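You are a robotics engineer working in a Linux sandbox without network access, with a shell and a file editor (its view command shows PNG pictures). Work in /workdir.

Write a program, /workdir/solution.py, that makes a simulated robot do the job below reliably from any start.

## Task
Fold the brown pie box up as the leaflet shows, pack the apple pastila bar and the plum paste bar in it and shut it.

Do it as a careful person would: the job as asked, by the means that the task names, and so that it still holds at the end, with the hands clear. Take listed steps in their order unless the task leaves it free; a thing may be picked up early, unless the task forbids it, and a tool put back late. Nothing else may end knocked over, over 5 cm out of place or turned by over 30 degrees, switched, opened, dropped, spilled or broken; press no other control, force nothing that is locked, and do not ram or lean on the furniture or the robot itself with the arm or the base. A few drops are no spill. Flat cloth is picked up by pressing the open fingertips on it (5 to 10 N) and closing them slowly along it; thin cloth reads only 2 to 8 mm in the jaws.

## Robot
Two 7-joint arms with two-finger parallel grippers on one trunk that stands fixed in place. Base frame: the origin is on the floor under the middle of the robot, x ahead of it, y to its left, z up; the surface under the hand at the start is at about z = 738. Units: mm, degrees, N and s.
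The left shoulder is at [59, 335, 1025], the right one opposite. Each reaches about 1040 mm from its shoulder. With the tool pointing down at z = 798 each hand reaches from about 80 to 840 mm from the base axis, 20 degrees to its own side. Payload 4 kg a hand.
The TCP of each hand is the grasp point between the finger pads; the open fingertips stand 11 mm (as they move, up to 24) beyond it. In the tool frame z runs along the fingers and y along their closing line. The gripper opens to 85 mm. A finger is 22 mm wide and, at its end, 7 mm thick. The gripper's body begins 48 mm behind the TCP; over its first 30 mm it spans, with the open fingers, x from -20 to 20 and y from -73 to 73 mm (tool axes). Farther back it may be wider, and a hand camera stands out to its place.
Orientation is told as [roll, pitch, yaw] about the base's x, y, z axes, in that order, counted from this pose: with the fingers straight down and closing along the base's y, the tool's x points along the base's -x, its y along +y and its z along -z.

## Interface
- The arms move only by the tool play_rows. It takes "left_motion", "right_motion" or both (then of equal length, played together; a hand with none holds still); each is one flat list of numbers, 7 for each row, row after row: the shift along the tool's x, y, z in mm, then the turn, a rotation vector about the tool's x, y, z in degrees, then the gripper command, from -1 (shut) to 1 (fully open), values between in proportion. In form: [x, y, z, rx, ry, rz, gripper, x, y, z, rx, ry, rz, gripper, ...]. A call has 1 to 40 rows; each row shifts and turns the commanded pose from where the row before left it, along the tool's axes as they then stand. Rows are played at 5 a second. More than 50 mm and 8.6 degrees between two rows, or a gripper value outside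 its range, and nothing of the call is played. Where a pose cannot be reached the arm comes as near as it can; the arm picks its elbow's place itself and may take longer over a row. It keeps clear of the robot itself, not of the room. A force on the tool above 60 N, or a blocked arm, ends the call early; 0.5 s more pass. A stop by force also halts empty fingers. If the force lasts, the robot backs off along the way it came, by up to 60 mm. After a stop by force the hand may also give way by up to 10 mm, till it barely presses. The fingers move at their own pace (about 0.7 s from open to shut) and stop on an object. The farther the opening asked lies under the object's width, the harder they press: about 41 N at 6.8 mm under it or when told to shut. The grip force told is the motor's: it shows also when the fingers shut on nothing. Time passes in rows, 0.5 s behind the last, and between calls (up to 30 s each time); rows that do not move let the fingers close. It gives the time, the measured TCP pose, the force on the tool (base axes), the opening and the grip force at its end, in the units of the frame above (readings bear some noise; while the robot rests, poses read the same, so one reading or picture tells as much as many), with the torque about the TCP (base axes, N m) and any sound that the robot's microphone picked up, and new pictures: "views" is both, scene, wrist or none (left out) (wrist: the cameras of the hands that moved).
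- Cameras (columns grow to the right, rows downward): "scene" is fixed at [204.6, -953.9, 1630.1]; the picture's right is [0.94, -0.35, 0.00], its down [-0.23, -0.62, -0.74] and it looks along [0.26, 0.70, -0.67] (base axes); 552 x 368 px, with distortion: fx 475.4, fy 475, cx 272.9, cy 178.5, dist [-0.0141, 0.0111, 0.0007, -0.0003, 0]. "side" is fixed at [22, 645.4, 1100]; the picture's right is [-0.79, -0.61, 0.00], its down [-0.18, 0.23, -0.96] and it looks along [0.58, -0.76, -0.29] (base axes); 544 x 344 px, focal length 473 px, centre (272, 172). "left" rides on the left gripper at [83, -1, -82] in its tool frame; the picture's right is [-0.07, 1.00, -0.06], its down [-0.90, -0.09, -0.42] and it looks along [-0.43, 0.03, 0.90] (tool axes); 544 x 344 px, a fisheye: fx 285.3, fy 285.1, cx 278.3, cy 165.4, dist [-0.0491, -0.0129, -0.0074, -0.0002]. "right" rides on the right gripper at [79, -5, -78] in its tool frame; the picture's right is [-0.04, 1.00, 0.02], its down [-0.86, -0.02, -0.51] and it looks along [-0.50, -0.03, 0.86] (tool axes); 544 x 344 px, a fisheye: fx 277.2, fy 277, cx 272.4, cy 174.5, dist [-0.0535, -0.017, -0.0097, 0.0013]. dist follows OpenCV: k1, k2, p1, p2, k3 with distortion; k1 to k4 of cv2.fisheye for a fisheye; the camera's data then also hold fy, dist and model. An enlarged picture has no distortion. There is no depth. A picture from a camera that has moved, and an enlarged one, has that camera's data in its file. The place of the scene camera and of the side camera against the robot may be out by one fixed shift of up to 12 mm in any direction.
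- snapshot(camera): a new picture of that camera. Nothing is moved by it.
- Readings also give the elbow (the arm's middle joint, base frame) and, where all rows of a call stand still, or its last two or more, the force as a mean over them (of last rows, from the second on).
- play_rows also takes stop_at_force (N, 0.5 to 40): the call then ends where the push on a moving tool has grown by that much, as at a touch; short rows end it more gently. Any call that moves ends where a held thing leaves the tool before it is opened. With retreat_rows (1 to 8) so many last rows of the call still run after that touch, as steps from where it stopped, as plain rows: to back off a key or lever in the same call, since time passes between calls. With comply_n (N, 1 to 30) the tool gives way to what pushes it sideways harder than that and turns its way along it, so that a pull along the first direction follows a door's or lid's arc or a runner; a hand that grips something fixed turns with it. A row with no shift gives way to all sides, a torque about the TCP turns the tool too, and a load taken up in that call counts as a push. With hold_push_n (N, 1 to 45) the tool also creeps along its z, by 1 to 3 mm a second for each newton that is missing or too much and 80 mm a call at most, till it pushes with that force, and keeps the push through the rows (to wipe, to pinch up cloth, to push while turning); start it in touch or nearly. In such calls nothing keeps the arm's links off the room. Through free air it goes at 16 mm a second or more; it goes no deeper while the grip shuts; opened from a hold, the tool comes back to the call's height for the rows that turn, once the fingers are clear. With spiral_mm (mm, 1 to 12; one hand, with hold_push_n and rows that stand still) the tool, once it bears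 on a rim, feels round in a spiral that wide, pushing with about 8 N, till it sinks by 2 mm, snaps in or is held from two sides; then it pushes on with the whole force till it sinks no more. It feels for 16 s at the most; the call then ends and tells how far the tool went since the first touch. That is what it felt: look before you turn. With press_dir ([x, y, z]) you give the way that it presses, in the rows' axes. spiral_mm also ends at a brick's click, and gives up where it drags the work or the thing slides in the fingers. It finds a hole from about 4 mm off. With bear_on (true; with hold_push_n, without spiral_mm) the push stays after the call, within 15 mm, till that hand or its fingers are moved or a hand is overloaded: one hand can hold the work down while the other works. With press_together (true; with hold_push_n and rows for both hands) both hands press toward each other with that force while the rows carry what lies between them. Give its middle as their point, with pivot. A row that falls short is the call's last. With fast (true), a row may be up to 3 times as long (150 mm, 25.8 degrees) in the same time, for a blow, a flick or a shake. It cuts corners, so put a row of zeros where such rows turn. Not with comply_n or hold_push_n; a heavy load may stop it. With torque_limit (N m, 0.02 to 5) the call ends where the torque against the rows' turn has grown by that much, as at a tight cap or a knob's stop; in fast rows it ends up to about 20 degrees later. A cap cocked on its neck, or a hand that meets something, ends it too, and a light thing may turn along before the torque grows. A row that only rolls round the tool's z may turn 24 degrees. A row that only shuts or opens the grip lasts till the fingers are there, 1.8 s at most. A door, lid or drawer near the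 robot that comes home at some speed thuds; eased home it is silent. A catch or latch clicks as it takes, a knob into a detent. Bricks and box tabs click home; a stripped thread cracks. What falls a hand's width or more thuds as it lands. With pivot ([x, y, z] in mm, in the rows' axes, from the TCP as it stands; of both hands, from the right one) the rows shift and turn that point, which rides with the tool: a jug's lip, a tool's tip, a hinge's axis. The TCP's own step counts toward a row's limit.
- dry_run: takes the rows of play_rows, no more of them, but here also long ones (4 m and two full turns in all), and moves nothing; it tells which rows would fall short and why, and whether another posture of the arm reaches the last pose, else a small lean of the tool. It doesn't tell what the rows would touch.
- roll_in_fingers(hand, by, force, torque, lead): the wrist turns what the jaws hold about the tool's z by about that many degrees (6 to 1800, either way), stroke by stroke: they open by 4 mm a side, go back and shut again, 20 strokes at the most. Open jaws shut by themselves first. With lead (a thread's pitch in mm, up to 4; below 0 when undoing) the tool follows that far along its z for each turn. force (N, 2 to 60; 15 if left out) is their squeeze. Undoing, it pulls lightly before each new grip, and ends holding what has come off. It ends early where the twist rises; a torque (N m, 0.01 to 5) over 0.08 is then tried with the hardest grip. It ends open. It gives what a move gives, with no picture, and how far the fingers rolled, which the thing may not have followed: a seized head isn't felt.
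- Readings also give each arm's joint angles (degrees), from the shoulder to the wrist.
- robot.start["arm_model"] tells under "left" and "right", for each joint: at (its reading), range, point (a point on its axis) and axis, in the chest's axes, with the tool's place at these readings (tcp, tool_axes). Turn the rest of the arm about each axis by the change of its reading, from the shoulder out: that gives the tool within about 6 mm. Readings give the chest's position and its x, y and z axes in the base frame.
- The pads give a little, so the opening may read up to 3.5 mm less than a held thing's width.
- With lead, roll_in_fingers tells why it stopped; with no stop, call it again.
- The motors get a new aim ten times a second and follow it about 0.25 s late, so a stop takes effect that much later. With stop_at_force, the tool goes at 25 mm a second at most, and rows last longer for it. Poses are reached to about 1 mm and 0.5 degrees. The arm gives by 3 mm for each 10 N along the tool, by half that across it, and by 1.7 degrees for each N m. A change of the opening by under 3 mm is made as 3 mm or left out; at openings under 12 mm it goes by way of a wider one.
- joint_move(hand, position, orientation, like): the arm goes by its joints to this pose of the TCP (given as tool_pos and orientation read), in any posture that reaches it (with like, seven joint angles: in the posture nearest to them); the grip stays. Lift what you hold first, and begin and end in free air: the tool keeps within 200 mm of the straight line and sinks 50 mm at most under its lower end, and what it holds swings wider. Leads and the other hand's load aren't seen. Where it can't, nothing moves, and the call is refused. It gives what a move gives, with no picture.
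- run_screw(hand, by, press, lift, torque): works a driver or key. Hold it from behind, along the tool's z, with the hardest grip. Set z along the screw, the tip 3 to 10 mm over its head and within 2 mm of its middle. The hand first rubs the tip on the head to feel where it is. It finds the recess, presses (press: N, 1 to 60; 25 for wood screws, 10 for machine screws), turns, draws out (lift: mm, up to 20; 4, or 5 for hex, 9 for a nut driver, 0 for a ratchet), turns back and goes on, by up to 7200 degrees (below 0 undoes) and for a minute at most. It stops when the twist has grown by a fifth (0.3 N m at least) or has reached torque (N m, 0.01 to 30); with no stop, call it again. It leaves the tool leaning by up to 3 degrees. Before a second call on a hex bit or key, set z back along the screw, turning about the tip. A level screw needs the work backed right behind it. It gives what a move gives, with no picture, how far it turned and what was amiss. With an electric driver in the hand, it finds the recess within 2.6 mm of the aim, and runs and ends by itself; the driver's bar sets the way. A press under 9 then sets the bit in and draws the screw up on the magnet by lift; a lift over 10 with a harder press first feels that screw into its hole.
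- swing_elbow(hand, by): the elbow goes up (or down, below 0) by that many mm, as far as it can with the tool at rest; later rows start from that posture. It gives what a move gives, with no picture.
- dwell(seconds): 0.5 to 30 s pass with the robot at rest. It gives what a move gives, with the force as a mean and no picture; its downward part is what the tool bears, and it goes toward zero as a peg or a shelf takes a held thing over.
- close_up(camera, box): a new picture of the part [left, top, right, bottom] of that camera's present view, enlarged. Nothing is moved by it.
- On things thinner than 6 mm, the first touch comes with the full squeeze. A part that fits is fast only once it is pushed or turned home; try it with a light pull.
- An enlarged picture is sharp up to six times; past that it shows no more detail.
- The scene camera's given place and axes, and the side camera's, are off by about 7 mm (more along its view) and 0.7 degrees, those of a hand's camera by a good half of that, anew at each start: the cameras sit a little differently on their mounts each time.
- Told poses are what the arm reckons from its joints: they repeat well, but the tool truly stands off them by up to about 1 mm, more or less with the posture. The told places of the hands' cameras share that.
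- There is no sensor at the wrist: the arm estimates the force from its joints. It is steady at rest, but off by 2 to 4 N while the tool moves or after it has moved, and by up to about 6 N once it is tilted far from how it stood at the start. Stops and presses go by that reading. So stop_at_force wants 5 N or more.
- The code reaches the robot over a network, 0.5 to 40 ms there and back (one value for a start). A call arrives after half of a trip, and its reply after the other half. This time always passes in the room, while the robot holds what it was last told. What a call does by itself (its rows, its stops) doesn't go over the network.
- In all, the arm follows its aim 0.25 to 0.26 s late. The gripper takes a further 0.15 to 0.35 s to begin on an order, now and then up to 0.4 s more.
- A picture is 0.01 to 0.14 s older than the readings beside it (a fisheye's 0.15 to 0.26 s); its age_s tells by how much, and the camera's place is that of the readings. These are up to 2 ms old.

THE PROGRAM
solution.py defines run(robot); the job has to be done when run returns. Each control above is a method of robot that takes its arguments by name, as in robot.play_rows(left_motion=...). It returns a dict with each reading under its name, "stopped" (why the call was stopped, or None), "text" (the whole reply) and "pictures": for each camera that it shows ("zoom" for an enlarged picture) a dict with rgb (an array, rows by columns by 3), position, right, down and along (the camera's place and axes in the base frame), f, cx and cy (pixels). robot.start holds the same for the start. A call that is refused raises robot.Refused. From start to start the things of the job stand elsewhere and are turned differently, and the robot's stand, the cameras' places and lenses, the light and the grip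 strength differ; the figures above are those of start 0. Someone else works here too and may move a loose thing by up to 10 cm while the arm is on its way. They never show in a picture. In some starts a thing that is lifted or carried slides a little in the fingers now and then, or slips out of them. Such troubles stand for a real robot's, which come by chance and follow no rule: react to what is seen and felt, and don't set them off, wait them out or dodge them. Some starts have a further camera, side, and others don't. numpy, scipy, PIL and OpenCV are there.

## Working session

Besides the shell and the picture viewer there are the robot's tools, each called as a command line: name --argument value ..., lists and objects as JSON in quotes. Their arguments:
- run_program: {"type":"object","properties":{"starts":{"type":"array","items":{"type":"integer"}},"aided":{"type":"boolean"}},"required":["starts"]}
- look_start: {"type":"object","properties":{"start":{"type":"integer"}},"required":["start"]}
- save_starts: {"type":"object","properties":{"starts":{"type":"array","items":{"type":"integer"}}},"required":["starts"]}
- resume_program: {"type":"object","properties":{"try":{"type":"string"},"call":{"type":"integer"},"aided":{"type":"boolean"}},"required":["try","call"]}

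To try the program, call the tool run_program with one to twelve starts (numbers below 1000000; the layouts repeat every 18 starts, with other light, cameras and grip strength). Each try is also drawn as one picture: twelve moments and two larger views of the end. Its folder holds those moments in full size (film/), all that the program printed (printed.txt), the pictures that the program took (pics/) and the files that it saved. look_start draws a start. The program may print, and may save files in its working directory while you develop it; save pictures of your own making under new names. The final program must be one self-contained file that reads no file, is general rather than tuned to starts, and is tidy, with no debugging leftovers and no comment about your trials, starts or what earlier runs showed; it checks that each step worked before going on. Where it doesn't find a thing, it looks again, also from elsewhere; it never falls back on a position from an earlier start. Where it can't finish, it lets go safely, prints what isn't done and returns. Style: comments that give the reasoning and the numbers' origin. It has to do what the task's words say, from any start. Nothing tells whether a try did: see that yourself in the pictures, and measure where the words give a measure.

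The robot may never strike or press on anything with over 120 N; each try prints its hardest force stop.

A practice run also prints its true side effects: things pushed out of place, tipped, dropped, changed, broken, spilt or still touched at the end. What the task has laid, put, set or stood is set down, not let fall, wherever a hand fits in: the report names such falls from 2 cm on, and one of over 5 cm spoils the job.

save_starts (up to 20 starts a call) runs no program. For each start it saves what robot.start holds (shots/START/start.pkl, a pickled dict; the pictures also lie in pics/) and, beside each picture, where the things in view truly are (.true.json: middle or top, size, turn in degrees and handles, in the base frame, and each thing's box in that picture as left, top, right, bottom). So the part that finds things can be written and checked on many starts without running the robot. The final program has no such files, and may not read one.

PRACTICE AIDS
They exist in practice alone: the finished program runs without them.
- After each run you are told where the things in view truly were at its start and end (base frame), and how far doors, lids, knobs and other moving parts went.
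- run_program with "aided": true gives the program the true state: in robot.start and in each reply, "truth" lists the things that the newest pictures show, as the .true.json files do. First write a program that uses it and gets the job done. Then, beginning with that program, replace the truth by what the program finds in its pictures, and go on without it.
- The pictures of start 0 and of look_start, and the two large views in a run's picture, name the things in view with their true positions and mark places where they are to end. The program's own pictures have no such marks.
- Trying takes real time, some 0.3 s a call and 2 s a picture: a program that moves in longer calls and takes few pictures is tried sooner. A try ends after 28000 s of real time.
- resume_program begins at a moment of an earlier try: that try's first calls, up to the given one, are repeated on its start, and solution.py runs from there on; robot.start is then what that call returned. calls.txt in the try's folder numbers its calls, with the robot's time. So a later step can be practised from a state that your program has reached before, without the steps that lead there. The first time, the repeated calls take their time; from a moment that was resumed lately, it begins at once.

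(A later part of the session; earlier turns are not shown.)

```bash
cd /workdir && ls && wc -l src/*.py && cat src/a_base.py
```

```text
dev
pics
runs
shots
solution.py
src
start0
tmp
  267 src/a_base.py
  448 src/b_vision.py
  771 src/c_job.py
 1486 total
"""Folds the pie box as its leaflet shows, packs the two bars in it and shuts it.

Positions are given in the box's frame unless said otherwise: the origin lies on the table
under the middle of the box's floor, X runs across the blank away from the robot, Y along it
toward the front wall (the robot's left), and Z up. Units are mm, degrees, N and s.

The card springs back: a crease held at an angle a for a few seconds stays at about
0.64 (a - 11). Whatever has to stand square by itself is therefore folded to 150 or more.
"""
import re

import cv2
import numpy as np
from scipy import ndimage
from scipy.optimize import least_squares
from scipy.spatial.transform import Rotation

HANDS = ("left", "right")
SIGN = {"left": 1, "right": -1}
SHOULDER = {hand: np.array([59.0, 335.0 * SIGN[hand], 1025.0]) for hand in HANDS}
WRIST = 309  # from the TCP back to the wrist's centre, by the arm model
DOWN = np.diag([-1.0, 1.0, -1.0])  # the tool's axes at orientation [0, 0, 0]


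class Unfinished(Exception):
    """A step could not be done; the text says why."""


# ---------------------------------------------------------------------------- geometry

def vec(*values):
    return np.array(values, float)


def sin(degrees):
    return np.sin(np.radians(degrees))


def cos(degrees):
    return np.cos(np.radians(degrees))


def turn(axis, degrees):
    return Rotation.from_rotvec(np.radians(degrees) * np.asarray(axis, float)).as_matrix()


def about_x(degrees):
    return turn((1, 0, 0), degrees)


def about_z(degrees):
    return turn((0, 0, 1), degrees)


def steps(first, last, count):
    """Even steps that leave out the first value and end on the last."""
    return np.linspace(first, last, count + 1)[1:]


def tool(yaw, lean_x=0, lean_y=0):
    """Axes of a tool that points down, its body leaning toward +X and +Y by these angles.

    At yaw 90 and 270 the jaws close along X, with the camera on the -Y and the +Y side;
    at yaw 180 they close along Y, with the camera on the +X side.
    """
    return turn((-lean_y, lean_x, 0), 1) @ about_z(yaw) @ DOWN


def tip_reach(opening):
    """How far the fingertips stand beyond the TCP: they swing on links 57.5 mm long."""
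    return np.sqrt(57.5 ** 2 - (opening / 2 - 5.5) ** 2) - 33


def tip(point, axes, opening, offset=(0, 0)):
    """The waypoint (TCP, axes, opening) that brings a spot of the fingertips to a point.

    The spot lies at `offset` along the tool's x and y from the middle between the tips.
    """
    return vec(*point) - axes @ vec(*offset, tip_reach(opening)), axes, opening


class Frame:
    """A place on the table: an origin in the base frame and a turn about the vertical."""

    def __init__(self, x=0.0, y=0.0, z=0.0, yaw=0.0):
        self.origin, self.yaw, self.axes = vec(x, y, z), float(yaw), about_z(yaw)

    def to_base(self, points):
        return np.asarray(points, float) @ self.axes.T + self.origin

    def from_base(self, points):
        return (np.asarray(points, float) - self.origin) @ self.axes

    def moved(self, x=0.0, y=0.0, yaw=0.0, z=0.0):
        """This frame shifted along its own axes and then turned."""
        return Frame(*self.to_base((x, y, z)), self.yaw + yaw)

    def near(self, other, distance, angle):
        return (np.linalg.norm(self.origin - other.origin) < distance
                and abs(self.yaw - other.yaw) < angle)


# ---------------------------------------------------------------------------- the arms

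class Arms:
    """Plays waypoints given in `frame`, and keeps track of the poses last commanded."""

    def __init__(self, robot):
        self.robot, self.reply, self.frame = robot, robot.start, Frame()
        self.aim = {hand: self._read(hand) for hand in HANDS}
        self.opening = {hand: min(85.0, self.width(hand)) for hand in HANDS}
        self.bearing = set()  # the hands that hold the card down
        self.heard = ""

    def _read(self, hand):
        angles = self.reply[hand + "_orientation"]
        return (vec(*self.reply[hand + "_tool_pos"]),
                Rotation.from_euler("xyz", angles, degrees=True).as_matrix() @ DOWN)

    def _local(self, hand, pose):
        return self.frame.from_base(pose[0]), self.frame.axes.T @ pose[1], self.opening[hand]

    def commanded(self, hand):
        return self._local(hand, self.aim[hand])

    def measured(self, hand):
        return self._local(hand, self._read(hand))

    def shifted(self, hand, shift=(0, 0, 0), opening=None):
        position, axes, now = self.commanded(hand)
        return position + vec(*shift), axes, now if opening is None else opening

    def tip_at(self, hand, offset=(0, 0)):
        position, axes, _ = self.measured(hand)
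        return position + axes @ vec(*offset, tip_reach(self.width(hand)))

    def width(self, hand):
        return self.reply[hand + "_gripper_width"]

    def grip(self, hand):
        return self.reply[hand + "_grip_force"]

    def force(self, hand):
        return self.frame.axes.T @ vec(*self.reply[hand + "_force"])

    def play(self, paths, **options):
        """Plays one row for each waypoint; says whether the rows ran to their end."""
        count = max(map(len, paths.values()))
        paths = {hand: path + path[-1:] * (count - len(path)) for hand, path in paths.items()}
        done = 0
        while done < count:
            motions = {}
            for hand, path in paths.items():
                rows = []
                for position, axes, opening in path[done:done + 40]:
                    before, was = self.aim[hand]
                    self.aim[hand] = self.frame.to_base(position), self.frame.axes @ axes
                    self.opening[hand] = opening
                    rotation = Rotation.from_matrix(was.T @ self.aim[hand][1])
                    rows += [*(was.T @ (self.aim[hand][0] - before)),
                             *rotation.as_rotvec(degrees=True), opening / 42.5 - 1]
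                motions[hand + "_motion"] = [float(value) for value in rows]
            self.reply = self.robot.play_rows(**motions, **options)
            text = self.reply["text"]
            self.heard += " ".join(re.findall(r"heard: (.*)", text))
            fell_short = re.search(r".*(out of reach|short by|would meet).*", text)
            if self.reply["stopped"] or fell_short:
                # The robot then commands the poses at which the hands stand.
                self.aim = {hand: self._read(hand) for hand in HANDS}
            if fell_short:
                raise Unfinished("an arm can't take a pose: " + fell_short[0])
            if not self.reply["stopped"]:
                done += 40
            elif "held thing left" in text:
                # Card that slides between the pads sets this off too. The steps judge their
                # grips by the jaws' readings, so the rows go on.
                done += max(1, int(re.search(r"stopped in row (\d+)", text)[1]) - 1)
            else:
                return False
        return True

    def route(self, hand, waypoints, step, twist=8):
        """Rows along straight lines through the waypoints, `step` mm and `twist` degrees apart."""
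        path, (start, was, _) = [], self.commanded(hand)
        for position, axes, opening in waypoints:
            rotation = Rotation.from_matrix(was.T @ axes).as_rotvec(degrees=True)
            count = np.ceil(max(1, np.linalg.norm(position - start) / step,
                                np.linalg.norm(rotation) / twist))
            path += [(start + (position - start) * k, was @ turn(rotation, k), opening)
                     for k in steps(0, 1, int(count))]
            start, was = position, axes
        return path

    def follow(self, paths, **options):
        if not self.play(paths, **options):
            raise Unfinished("a hand was stopped: " + str(self.reply["stopped"]))

    def stroke(self, hand, *waypoints, step=6, rest=0, **options):
        """A move in touch with something, with `rest` still rows at its end."""
        path = self.route(hand, waypoints, step)
        self.follow({hand: path + path[-1:] * rest}, **options)

    def move(self, hand, *waypoints, step=35, **options):
        """A move that ends in free air.

        Where the hand comes to rest is then taken for the commanded pose, which cancels the
        arm's sag and whatever a press has crept.
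        """
        self.stroke(hand, *waypoints, step=step, rest=2, **options)
        self.aim[hand] = self._read(hand)

    def jaws(self, hand, opening):
        """Sets the jaws and gives the width at which they stop."""
        self.follow({hand: [self.shifted(hand, opening=opening)] * 4})
        return self.width(hand)

    def unwind(self, hand, waypoint):
        """Goes by the joints to a posture with the elbow up and the wrist's roll in mid range."""
        position, axes = self.frame.to_base(waypoint[0]), self.frame.axes @ waypoint[1]
        angles = Rotation.from_matrix(axes @ DOWN).as_euler("xyz", degrees=True)
        out = position - SHOULDER[hand]
        bearing = np.degrees(np.arctan2(out[1], out[0]))
        roll = (angles[2] - bearing) % 360 - 180
        like = vec(-SIGN[hand] * bearing, 45, 0, 70, 0, 60, -SIGN[hand] * roll)
        self.reply = self.robot.joint_move(hand=hand, position=position.tolist(),
                                           orientation=angles.tolist(), like=like.tolist())
        self.aim[hand] = self._read(hand)

    def within_reach(self, hand, waypoint):
        """The waypoint, drawn level toward the shoulder till the arm is short of full stretch."""
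        position, axes, opening = waypoint
        out = position - WRIST * axes[:, 2] - self.frame.from_base(SHOULDER[hand])
        spare = np.sqrt(690 ** 2 - out[2] ** 2) / np.hypot(*out[:2])  # the links add up to 735
        return position - vec(*out[:2], 0) * max(0, 1 - spare), axes, opening

    def lower(self, hand, waypoint, force=7):
        """A slow move that ends at a touch; says whether it met nothing."""
        return self.play({hand: self.route(hand, [waypoint], 2)}, stop_at_force=force)

    def feel(self, hand, depth):
        """Lowers the hand till it touches, and gives the height of its fingertips there."""
        if self.lower(hand, self.shifted(hand, (0, 0, -depth))):
            raise Unfinished("the table isn't where the pictures show it")
        # A stop gives way a little, so the tips are laid on again before the height is read.
        self.stroke(hand, self.shifted(hand, (0, 0, -3)), step=1.5, rest=2)
        return self.tip_at(hand)[2]

    def press(self, hand, force, rows, **options):
        """Pushes straight down, giving way sideways so that the bending arm drags nothing."""
        waypoint = self.commanded(hand)
        self.follow({hand: [waypoint] * rows}, hold_push_n=force, comply_n=2,
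                    press_dir=(-waypoint[1][2]).tolist(), **options)

    def hold(self, hand, spot, axes):
        """Pins the card to the table. With 40 N the table's friction bears 12 N sideways."""
        self.move(hand, tip((*spot, 75), axes, 0))
        self.stroke(hand, tip((*spot, 14), axes, 0), tip((*spot, 9), axes, 0), step=25)
        # The arm counts as blocked where its shoulder bears about 30 N m.
        lever = np.linalg.norm((self.aim[hand][0] - SHOULDER[hand])[:2]) / 1000
        self.press(hand, min(40, 25.5 / lever), 16, bear_on=True)
        self.bearing.add(hand)

    def release(self, hand, lift=75):
        """Eases a push off before lifting, so that the card isn't flicked away."""
        self.bearing.discard(hand)
        self.press(hand, 1, 14)
        self.move(hand, self.shifted(hand, (0, 0, 6)), self.shifted(hand, (0, 0, lift)))
```

```bash
cd /workdir && cat src/b_vision.py
```

```text
# ---------------------------------------------------------------------------- pictures

class View:
    """A picture of a hand's camera. `mount` corrects the camera's told place and axes."""

    def __init__(self, picture, hand, mount):
        self.hand, self.mount = hand, mount
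        self.lens = {key: picture[key] for key in ("f", "fy", "cx", "cy", "dist")}
        self.told = vec(*picture["position"]), vec(picture["right"], picture["down"],
                                                    picture["along"]).T
        self.lab = cv2.cvtColor(picture["rgb"].astype(np.float32) / 255, cv2.COLOR_RGB2Lab)

    def pose(self):
        position, axes = self.told
        return position + axes @ self.mount[:3], axes @ turn(self.mount[3:], 1)

    def project(self, points):
        """Pixels of points of the base frame, by OpenCV's fisheye model."""
        position, axes = self.pose()
        x, y, z = np.moveaxis((points - position) @ axes, -1, 0)
        radius = np.hypot(x, y) + 1e-9
        angle = np.arctan2(radius, z)
        scale = angle * np.polyval([*self.lens["dist"][::-1], 1], angle ** 2) / radius
        scale = np.where(angle < 1.0, scale, 1e3)  # the picture is black from about 1 rad on
        return np.stack([self.lens["cx"] + self.lens["f"] * x * scale,
                         self.lens["cy"] + self.lens["fy"] * y * scale], -1)

    def colours(self, points):
        """Lab colours at a two-dimensional array of points; NaN outside the picture."""
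        pixels = self.project(points).astype(np.float32)
        return cv2.remap(self.lab, pixels[..., 0], pixels[..., 1], cv2.INTER_LINEAR,
                         borderValue=(np.nan,) * 3)


class Plan:
    """A level grid in the base frame, onto which pictures are laid as if seen from above."""

    def __init__(self, middle, half, z, cell):
        self.corner, self.cell, self.z = vec(*middle[:2]) - half, cell, z
        rows, columns = np.mgrid[:int(2 * half[0] / cell), :int(2 * half[1] / cell)]
        self.points = np.dstack([self.corner[0] + rows * cell, self.corner[1] + columns * cell,
                                 np.full(rows.shape, z)])
        self.shape = rows.shape

    def cells(self, points):
        return (np.asarray(points)[..., :2] - self.corner) / self.cell


# Light and shadow change the lightness more than the hue, so it counts for less.
LAB_WEIGHT = np.float32([0.5, 1, 1])


def chroma(lab):
    """Lab's a and b as they would be in good light: shade scales them as it does L + 16."""
    return lab[..., 1:] * 96 / (lab[..., :1] + 16)


class Lines:
    """Points along straight lines of a model: cut edges, and creases, which show dark.

    A line is (is_crease, x0, y0, x1, y1, z), with a second z if it slopes; each is cut into
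    `counts` pieces.
    """

    def __init__(self, lines, counts=None, spacing=7):
        lines = np.array(lines, float)
        starts = lines[:, [1, 2, 5]]
        runs = lines[:, [3, 4, -1]] - starts
        lengths = np.linalg.norm(runs, axis=1)
        self.counts = np.ceil(lengths / spacing).astype(int) if counts is None else counts
        line = np.repeat(np.arange(len(lines)), self.counts)
        part = np.concatenate([(np.arange(count) + 0.5) / count for count in self.counts])
        self.points = starts[line] + runs[line] * part[:, None]
        self.along = (runs / lengths[:, None])[line]
        self.across = np.cross((0, 0, 1), self.along)
        self.crease = lines[line, 0] > 0


def search(view, plan, models, yaws, keep):
    """The likeliest (model index, frame) pairs, by how well the edges' directions agree."""
    image = cv2.GaussianBlur(view.colours(plan.points) * LAB_WEIGHT, (0, 0), 0.6)
    slope = np.nan_to_num(np.gradient(image, axis=0) + 1j * np.gradient(image, axis=1))
    # Squaring makes a slope's sign irrelevant; the divisor lets faint edges count like bold ones.
    field = (slope ** 2).sum(2) / ((abs(slope) ** 2).sum(2) + 0.7 ** 2)
    field = ndimage.gaussian_filter(field, 1)
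    spectrum = np.fft.fft2(field)
    found = []
    for index, model in enumerate(models):
        lines = Lines(model, spacing=plan.cell)
        for yaw in yaws:
            cells = np.round(lines.points @ about_z(yaw).T / plan.cell).astype(int)
            across = lines.across @ about_z(yaw).T
            pattern = np.zeros(plan.shape, complex)
            pattern[cells[:, 0], cells[:, 1]] = (across[:, 0] + 1j * across[:, 1]) ** 2
            scores = np.fft.ifft2(spectrum * np.fft.fft2(pattern).conj()).real / len(cells)
            best = np.unravel_index(scores.argmax(), plan.shape)
            found.append((scores[best], index, (*plan.points[best][:2], yaw)))
    return [entry[1:] for entry in sorted(found, reverse=True)[:keep]]


def measure(view, frame, lines, span):
    """Looks up to `span` mm to either side of each model point for its edge or crease.

    Gives the offsets across the lines, and how distinct each find is (NaN where out of view).
    """
    offsets = np.arange(-span - 6, span + 6.1, 0.5)
    spots = lines.points[:, None] + lines.across[:, None] * offsets[:, None]
    profile = np.mean([view.colours(frame.to_base(spots + lines.along[:, None] * shift))
                       for shift in np.linspace(-3, 3, 5)], 0) * LAB_WEIGHT
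    edge = np.linalg.norm(ndimage.gaussian_filter1d(profile, 2, axis=1, order=1), axis=2) * 5
    dark = ndimage.gaussian_filter1d(profile[..., 0], 4.5, axis=1, order=2, truncate=5) * 90
    response = np.where(lines.crease[:, None], dark, edge)[:, 11:-11]
    seen = np.isfinite(profile).all((1, 2))
    response[~seen] = 0
    best = response[:, 1:-1].argmax(1) + 1
    before, peak, after = (response[np.arange(len(best)), best + k] for k in (-1, 0, 1))
    between = (after - before) / np.maximum(2 * (2 * peak - before - after), 1e-6)
    distinct = np.where((peak >= before) & (peak >= after), np.maximum(peak, 0), 0)
    return offsets[best + 11] + 0.5 * np.clip(between, -1, 1), np.where(seen, distinct, np.nan)


def fit(views, model, frame, sizes=(), spans=(7, 4, 2.5), calibrate=False):
    """Fits a model's place and sizes, and if asked the cameras' mounts, to pictures.

    Gives the frame, the sizes and the share of the visible model points that were found.
    """
    hands = sorted({view.hand for view in views}) if calibrate else []
    mounts = [next(view.mount for view in views if view.hand == hand) for hand in hands]
    values = np.r_[frame.origin[:2], frame.yaw, sizes, np.ravel(mounts)]
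    counts, split = Lines(model(*sizes)).counts, 3 + len(sizes)

    def unpack(values):
        for mount, new in zip(mounts, values[split:].reshape(-1, 6)):
            mount[:] = new
        return (Frame(*values[:2], frame.origin[2], values[2]),
                Lines(model(*values[3:split]), counts))

    for span in spans:
        place, lines = unpack(values)
        finds, hits = [], []
        for view in views:
            offset, distinct = measure(view, place, lines, span)
            hits.append(((abs(offset) < 1.2) & (distinct > 1))[np.isfinite(distinct)])
            use = distinct > 0.7
            spots = (lines.points + lines.across * offset[:, None])[use]
            pixels, across, along = (view.project(place.to_base(spots + shift))
                                     for shift in (0, lines.across[use], lines.along[use]))
            # The row of this inverse turns a step in pixels into millimetres across the line.
            gauge = np.linalg.inv(np.stack([across - pixels, along - pixels], -1))[:, 0]
            finds.append((view, use, pixels, gauge, np.minimum(distinct[use] / 3, 1) ** 0.5))

        def misses(values):
            place, lines = unpack(values)
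            points = place.to_base(lines.points)
            errors = [((view.project(points[use]) - pixels) * gauge).sum(1) * weight
                      for view, use, pixels, gauge, weight in finds]
            # A hand camera is told to sit within about 4 mm and 0.4 degrees of its data.
            prior = values[split:] / np.tile([4, 4, 4, 0.4, 0.4, 0.4], len(mounts))
            return np.concatenate(errors + [prior / 2] * 40)

        values = least_squares(misses, values, loss="cauchy", f_scale=max(0.7, span / 5),
                               x_scale="jac", max_nfev=15).x
    hits = np.concatenate(hits)
    return unpack(values)[0], values[3:split], hits.sum() / max(len(hits), counts.sum() / 2)


# ---------------------------------------------------------------------------- the box

class Blank:
    """The cut card, 3 mm thick. All its panels follow from the floor's size and the walls' height.

    The offsets are those of the cutting pattern, measured on pictures taken from above.
    """

    def __init__(self, width, length, height):
        self.side, self.front, self.height = width / 2, length / 2, height
        self.lid, self.flap = length - 11, height - 8
        self.wing_crease, self.wing = width / 2 - 4.5, height - 8.5
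        self.ear_crease, self.ear = length / 2 - 3.5, 0.4 * width - 1.3
        self.front_end = length / 2 + 2 * height + 4
        self.back_end = -length / 2 - height - self.lid - self.flap

    def footprint(self, margin):
        """Boxes (half width, least Y, greatest Y) that cover the flat blank."""
        hinge = -self.front - self.height
        boxes = [(self.side - 4, self.back_end, self.front_end + 3),
                 (self.side + self.height, hinge - 4, self.ear_crease + self.ear),
                 (self.wing_crease + self.wing, hinge - self.lid + 15, hinge)]
        return [(half + margin, low - margin, high + margin) for half, low, high in boxes]

    def lines(self, *parts):
        """The edges and creases of those parts that still lie flat, on the card's upper face."""
        x, y, h, ear = self.side, self.front, self.height, self.ear_crease
        wing, rim, hinge = self.wing_crease, self.wing_crease + self.wing, -y - h
        end = hinge - self.lid
        half = {
            "front": [(0, 0, self.front_end, 18, self.front_end),
                      (0, 30, self.front_end + 3, 52, self.front_end + 3),  # a tab
                      (0, x - 4, y + 2 * h, x - 4, y + h + 12)],
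            "sides": [(0, x + 6, ear + self.ear, x + h - 14, ear + self.ear),
                      (0, x + h - 2, y + 28, x + h - 2, y + 2),
                      (0, x + h, y - 8, x + h, 8 - y),
                      (0, x + h - 2, -y - 2, x + h - 2, -y - 28),
                      (1, x, y - 8, x, 8 - y),
                      (1, x + 6, ear, x + h - 5, ear), (1, x + h - 5, -ear, x + 6, -ear),
                      (1, x - 8, -y, 0, -y)],
            "lid": [(1, x - 10, hinge, 0, hinge), (1, x - 14, end, 0, end),
                    (1, wing, hinge - 14, wing, end + 14),
                    (0, rim, hinge - 62, rim, end + 28),
                    (0, x - 24, self.back_end, 0, self.back_end)],
        }
        return mirrored([(*line, 3) for part in parts for line in half[part]])

    def wing_edges(self):
        """The upper edges of wings that stand upright on the flat lid."""
        x, hinge = self.wing_crease - 2, -self.front - self.height
        return mirrored([(0, x, hinge - 62, x, hinge - self.lid + 28, self.wing + 1.5)])

    def rim(self):
        """The upper edges of the folded tray: side walls, back ears and the doubled front wall."""
        x, y, ear = self.side, self.front, self.ear_crease
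        half = [(x, y - 12, x, 8 - y), (x - 5, -ear, x - 33, -ear - 1),
                (0, y + 0.5, x - 8, y + 0.5), (0, y - 8.5, x - 8, y - 8.5)]
        return mirrored([(0, *line, self.height + 1.5) for line in half])


def mirrored(lines):
    return lines + [(crease, -x1, y1, -x0, y0, z) for crease, x0, y0, x1, y1, z in lines]


def blank_lines(*sizes):
    return Blank(*sizes).lines("front", "sides", "lid")


def find_blank(view, table):
    """The frame, sizes and share of points found of the flat blank that fits a picture best."""
    plan = Plan(view.pose()[0], (480, 640), table + 3, 4)
    sizes = [(width, length, 53) for width in (141, 155, 169) for length in (136, 148, 160, 172)]
    # The blank lies with its front wall toward the robot's left, give or take.
    guesses = search(view, plan, [blank_lines(*size) for size in sizes], range(-75, 76, 3), 4)
    return max((fit([view], blank_lines, Frame(x, y, table, yaw), sizes[index], (12, 8, 5, 3))
                for index, (x, y, yaw) in guesses), key=lambda result: result[2])


def find_apple(view, points):
    """The middle of the lid's printed apple, 40 mm across, on a grid of points; or None."""
    red = cv2.GaussianBlur(np.nan_to_num(chroma(view.colours(points))[..., 0]), (0, 0), 3)
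    card, reddest = np.percentile(red, (50, 98))
    if reddest - card < 15:
        return None
    return points[red > (card + reddest) / 2].mean(0)


# ---------------------------------------------------------------------------- the bars

# Weights for Lab's a and b under which a wrapper, yellow or purple, reads 60 or more.
BARS = {"apple pastila bar": (0.0, 1.1), "plum paste bar": (1.8, -1.2)}
BAR_LENGTH, BAR_WIDTH, BAR_HEIGHT, BAR_ROUNDING = 108, 44, 21, 4.2
LABEL_LENGTH, LABEL_WIDTH = 78, 33.8


class Bar(Frame):
    """The middle of a bar's upper face, with X along the bar; `up` is that face's normal."""

    def __init__(self, origin, yaw, up=(0, 0, 1), width=BAR_WIDTH):
        super().__init__(*origin, yaw)
        self.up, self.width, self.height = vec(*up), width, BAR_WIDTH + BAR_HEIGHT - width


def label_lines(top, roll=0, pitch=0):
    x, y = LABEL_LENGTH / 2, LABEL_WIDTH / 2
    edges = vec([(6 - x, y, 0), (x - 6, y, 0)], [(x, y - 5, 0), (x, 5 - y, 0)])
    edges = np.r_[edges, -edges] @ turn((roll, pitch, 0), 1).T + (0, 0, top)
    return [(0, x0, y0, x1, y1, z0, z1) for (x0, y0, z0), (x1, y1, z1) in edges]


def find_label(view, hue, table):
    """The Bar with a wrapper of this hue whose label a picture shows, or None."""
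    plan = Plan(view.pose()[0], (280, 360), table + 27, 2)
    image = view.colours(plan.points)
    wrapper = np.nan_to_num(np.clip(chroma(image) @ np.float32(hue), 0, 60))
    dimness = np.maximum(np.nanpercentile(image[..., 0], 99.5) - image[..., 0], 0)
    off_white = np.nan_to_num(np.linalg.norm(chroma(image), axis=2) + dimness / 4, nan=60)
    cells = np.moveaxis(np.mgrid[-32:33, -32:33], 0, -1) * plan.cell
    guesses = []
    for yaw in range(0, 180, 5):
        spots = abs(cells @ about_z(yaw)[:2, :2])
        label = (spots < (LABEL_LENGTH / 2, LABEL_WIDTH / 2)).all(2)
        rim = (spots < (BAR_LENGTH / 2, BAR_WIDTH / 2)).all(2) & ~label
        # A bar shows as a white label with a rim of the wrapper's colour all round it.
        scores = (cv2.filter2D(wrapper, -1, rim / rim.sum() - label / label.sum())
                  - cv2.filter2D(off_white, -1, label / label.sum()) / 2)
        best = np.unravel_index(scores.argmax(), plan.shape)
        guesses.append((scores[best], *plan.points[best][:2], yaw))
    score, x, y, yaw = max(guesses)
    if score < 5:
        return None
    # The label's size in the picture tells how high it lies, and its shape how it is tilted.
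    guess = Frame(x, y, table, yaw)
    fits = [fit([view], label_lines, guess, sizes, (3, 2.5, 2, 2))
            for sizes in ((27,), (27, 0, 0), (27, -25, 0), (27, 25, 0))]
    frame, (top, *tilt), share = max(fits[1:], key=lambda result: result[2])
    # A level label is preferred where it fits, since its height comes out truer.
    if fits[0][2] >= (min(share, 0.88) if np.hypot(*tilt) < 12 else share):
        (frame, (top,), share), tilt = fits[0], (0, 0)
    if share < 0.8 or not 12 < top < 58:
        return None
    return Bar(frame.to_base((0, 0, top)), frame.yaw, frame.axes @ turn((*tilt, 0), 1)[:, 2])


def find_wrapper(view, hue, table):
    """The Bar of this hue by its outline alone, as when it lies on another face; or None."""
    plan = Plan(view.pose()[0], (280, 360), table + 27, 1)
    colour = np.nan_to_num(chroma(view.colours(plan.points)) @ np.float32(hue))
    wrapper = cv2.blur(colour, (3, 3)) > 54
    blobs = ndimage.label(ndimage.binary_dilation(wrapper, iterations=8))[0] * wrapper
    ways = vec(cos(np.arange(0, 360, 15)), sin(np.arange(0, 360, 15)))
    block = np.mgrid[-0.5:0.5:5j, -0.5:0.5:2j, -0.5:0.5:2j].reshape(3, -1).T
    rounding = BAR_ROUNDING * (view.pose()[1][:, :2] @ ways).T

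    def reach(points):
        """How far points reach in the picture, in each of 24 directions."""
        return (view.project(points.reshape(-1, 3)) @ ways).max(0)

    def misses(values, width, outline):
        bar = Bar(values[:3], values[3], width=width)
        core = block * (vec(BAR_LENGTH, bar.width, bar.height) - 2 * BAR_ROUNDING)
        return reach(bar.to_base(core - (0, 0, bar.height / 2))[:, None] + rounding) - outline

    fits = []
    for blob in np.flatnonzero(abs(np.bincount(blobs.ravel()) - 5000) < 3800):  # areas in mm2
        points = plan.points[blobs == blob]
        along = np.linalg.eigh(np.cov(points[:, :2].T))[1][:, 1]
        guess = *points.mean(0), np.degrees(np.arctan2(along[1], along[0]))
        for width in BAR_WIDTH, BAR_HEIGHT:
            result = least_squares(misses, guess, args=(width, reach(points)))
            bar = Bar(result.x[:3], result.x[3], width=width)
            if -12 < bar.origin[2] - bar.height - table < 30:
                fits.append((np.sqrt(np.mean(result.fun ** 2)), bar))
    pixels, bar = min(fits, key=lambda entry: entry[0], default=(0, None))
    return bar if pixels < 1.2 else None


# ---------------------------------------------------------------------------- the table

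def inside(points, boxes):
    """Which points lie in one of the boxes (half width, least Y, greatest Y) about the Y axis."""
    x, y = points[..., 0], points[..., 1]
    return np.any([(abs(x) <= half) & (y >= low) & (y <= high) for half, low, high in boxes], 0)


class Table:
    """How far each spot of the table is from its edge and from everything but the blank."""

    def __init__(self, views, frame, blank):
        self.plan = Plan(frame.origin, (450, 600), frame.origin[2], 2)
        spots = frame.from_base(self.plan.points)
        own = inside(spots, blank.footprint(4))
        around = inside(spots, blank.footprint(30)) & ~own
        # Fingers and shadows move from view to view, so a spot has to look plain in one only.
        plain = own.copy()
        for view in views:
            image = view.colours(self.plan.points)
            usual = np.nanmedian(image[around], 0)
            # The median wipes out the planks' seams and keeps the outlines of things.
            image = cv2.medianBlur(np.nan_to_num(image), 5)
            smooth = cv2.GaussianBlur(image * LAB_WEIGHT, (0, 0), 1)
            slope = np.sqrt(sum(np.gradient(smooth, axis=k) ** 2 for k in (0, 1)).sum(2))
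            plain |= (ndimage.binary_erosion(slope < 0.9, iterations=2)
                      & (image[..., 0] > 0.55 * usual[0])
                      & (np.linalg.norm(image[..., 1:] - usual[1:], axis=2) < 14))
        plain |= ndimage.binary_closing(plain, iterations=3) & inside(spots, blank.footprint(10))
        specks, _ = ndimage.label(~plain)
        plain |= np.bincount(specks.ravel())[specks] < 150  # knots and screws, under 6 cm2
        # Narrow gaps in an outline must not join the table to what lies beyond it.
        regions, _ = ndimage.label(ndimage.distance_transform_edt(plain) > 27)
        core = regions == regions[tuple(self.plan.cells(frame.origin).astype(int))]
        free = ndimage.distance_transform_edt(~core) <= 30
        self.edge = self._front_edge(free, frame.origin)
        things = ~free & (self.margin(self.plan.points) > 25)
        self.distance = self.plan.cell * (ndimage.distance_transform_edt(~things)
                                          - ndimage.distance_transform_edt(things))

    def _front_edge(self, free, middle):
        """The straight line on the robot's side along which the free surface mostly ends."""
        ends = self.plan.points[1:][free[1:] & ~free[:-1]]
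        lines = []
        for yaw in np.arange(-35, 35.1, 0.5):
            frame = Frame(*middle, yaw)
            offsets = frame.from_base(ends)[:, 0]
            counts = np.convolve(np.histogram(offsets, np.arange(-440, -20))[0], np.ones(7), "same")
            lines.append((counts.max(), frame.moved(counts.argmax() - 440)))
        return max(lines, key=lambda line: line[0])[1]

    def margin(self, points):
        """How far points lie inside the table's front edge."""
        return self.edge.from_base(points)[..., 0]

    def clearance(self, points):
        """How far points lie from the other things on the table."""
        return ndimage.map_coordinates(self.distance, np.moveaxis(self.plan.cells(points), -1, 0),
                                       order=1, mode="nearest")

    def best_place(self, frame, spots, wrists, ideal):
        """The frame near `ideal` that leaves room on the table and keeps the wrists in reach.

        A spot is (X, Y, the room it wants around it, the room it wants to the table's edge);
        a wrist is (hand, X, Y, Z).
        """
        shifts = np.mgrid[-200:201:5, -300:301:5, :1].reshape(3, -1).T
        origins = (frame.origin + shifts)[:, None]
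        spots = np.array(spots, float)
        places = []
        for yaw in range(-40, 21, 2):
            points = origins + (spots[:, :3] * (1, 1, 0)) @ about_z(yaw).T
            lack = [spots[:, 2] - self.clearance(points), spots[:, 3] - self.margin(points)]
            for hand, *wrist in wrists:
                # The elbow's range lets the wrist stand 245 to 733 mm from the shoulder.
                span = np.linalg.norm(origins + about_z(yaw) @ wrist - SHOULDER[hand], axis=2)
                lack += [(span - 695) / 2, (span - 720) * 4, (275 - span) / 2, (255 - span) * 4]
            cost = (sum(np.maximum(part.max(1), 0) ** 2 for part in lack)
                    + ((origins[:, 0, :2] - ideal[:2]) ** 2).sum(1) / 20 ** 2
                    + ((yaw - ideal[2]) / 4) ** 2)
            places.append((cost.min(), Frame(*origins[cost.argmin(), 0], yaw)))
        return min(places, key=lambda place: place[0])[1]

    def way(self, start, goal, spots):
        """Frames from start to goal, turning early, evenly or late: whichever has most room."""
        shift, yaw = goal.origin - start.origin, goal.yaw - start.yaw
        parts = steps(0, 1, 2 + int(np.linalg.norm(shift) / 5 + abs(yaw) / 1.5))
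        ways = [[Frame(*(start.origin + shift * np.interp(k, shifting, (0, 1))),
                       start.yaw + yaw * np.interp(k, turning, (0, 1))) for k in parts]
                for shifting, turning in (((0, 1), (0, 1)), ((0, 0.6), (0.4, 1)), ((0.4, 1), (0, 0.6)))]
        points = np.array(spots, float)[:, :3] * (1, 1, 0)
        return min(ways, key=lambda way: sum(
            max(0, 15 - self.clearance(frame.to_base(points)).min()) ** 2 for frame in way))


def rim_spots(boxes, room, margin):
    """Spots every 25 mm or so along the rims of boxes, for Table.best_place."""
    rims = [(0, *ends, 0) for half, low, high in boxes
            for ends in ((0, high, half, high), (half, high, half, low), (half, low, 0, low))]
    points = np.r_[Lines(mirrored(rims), spacing=25).points[:, :2],
                   [line[1:3] for line in mirrored(rims)]]
    hidden = inside(points, [(half - 1, low + 1, high - 1) for half, low, high in boxes])
    return [(*point, room, margin) for point in points[~hidden]]
```

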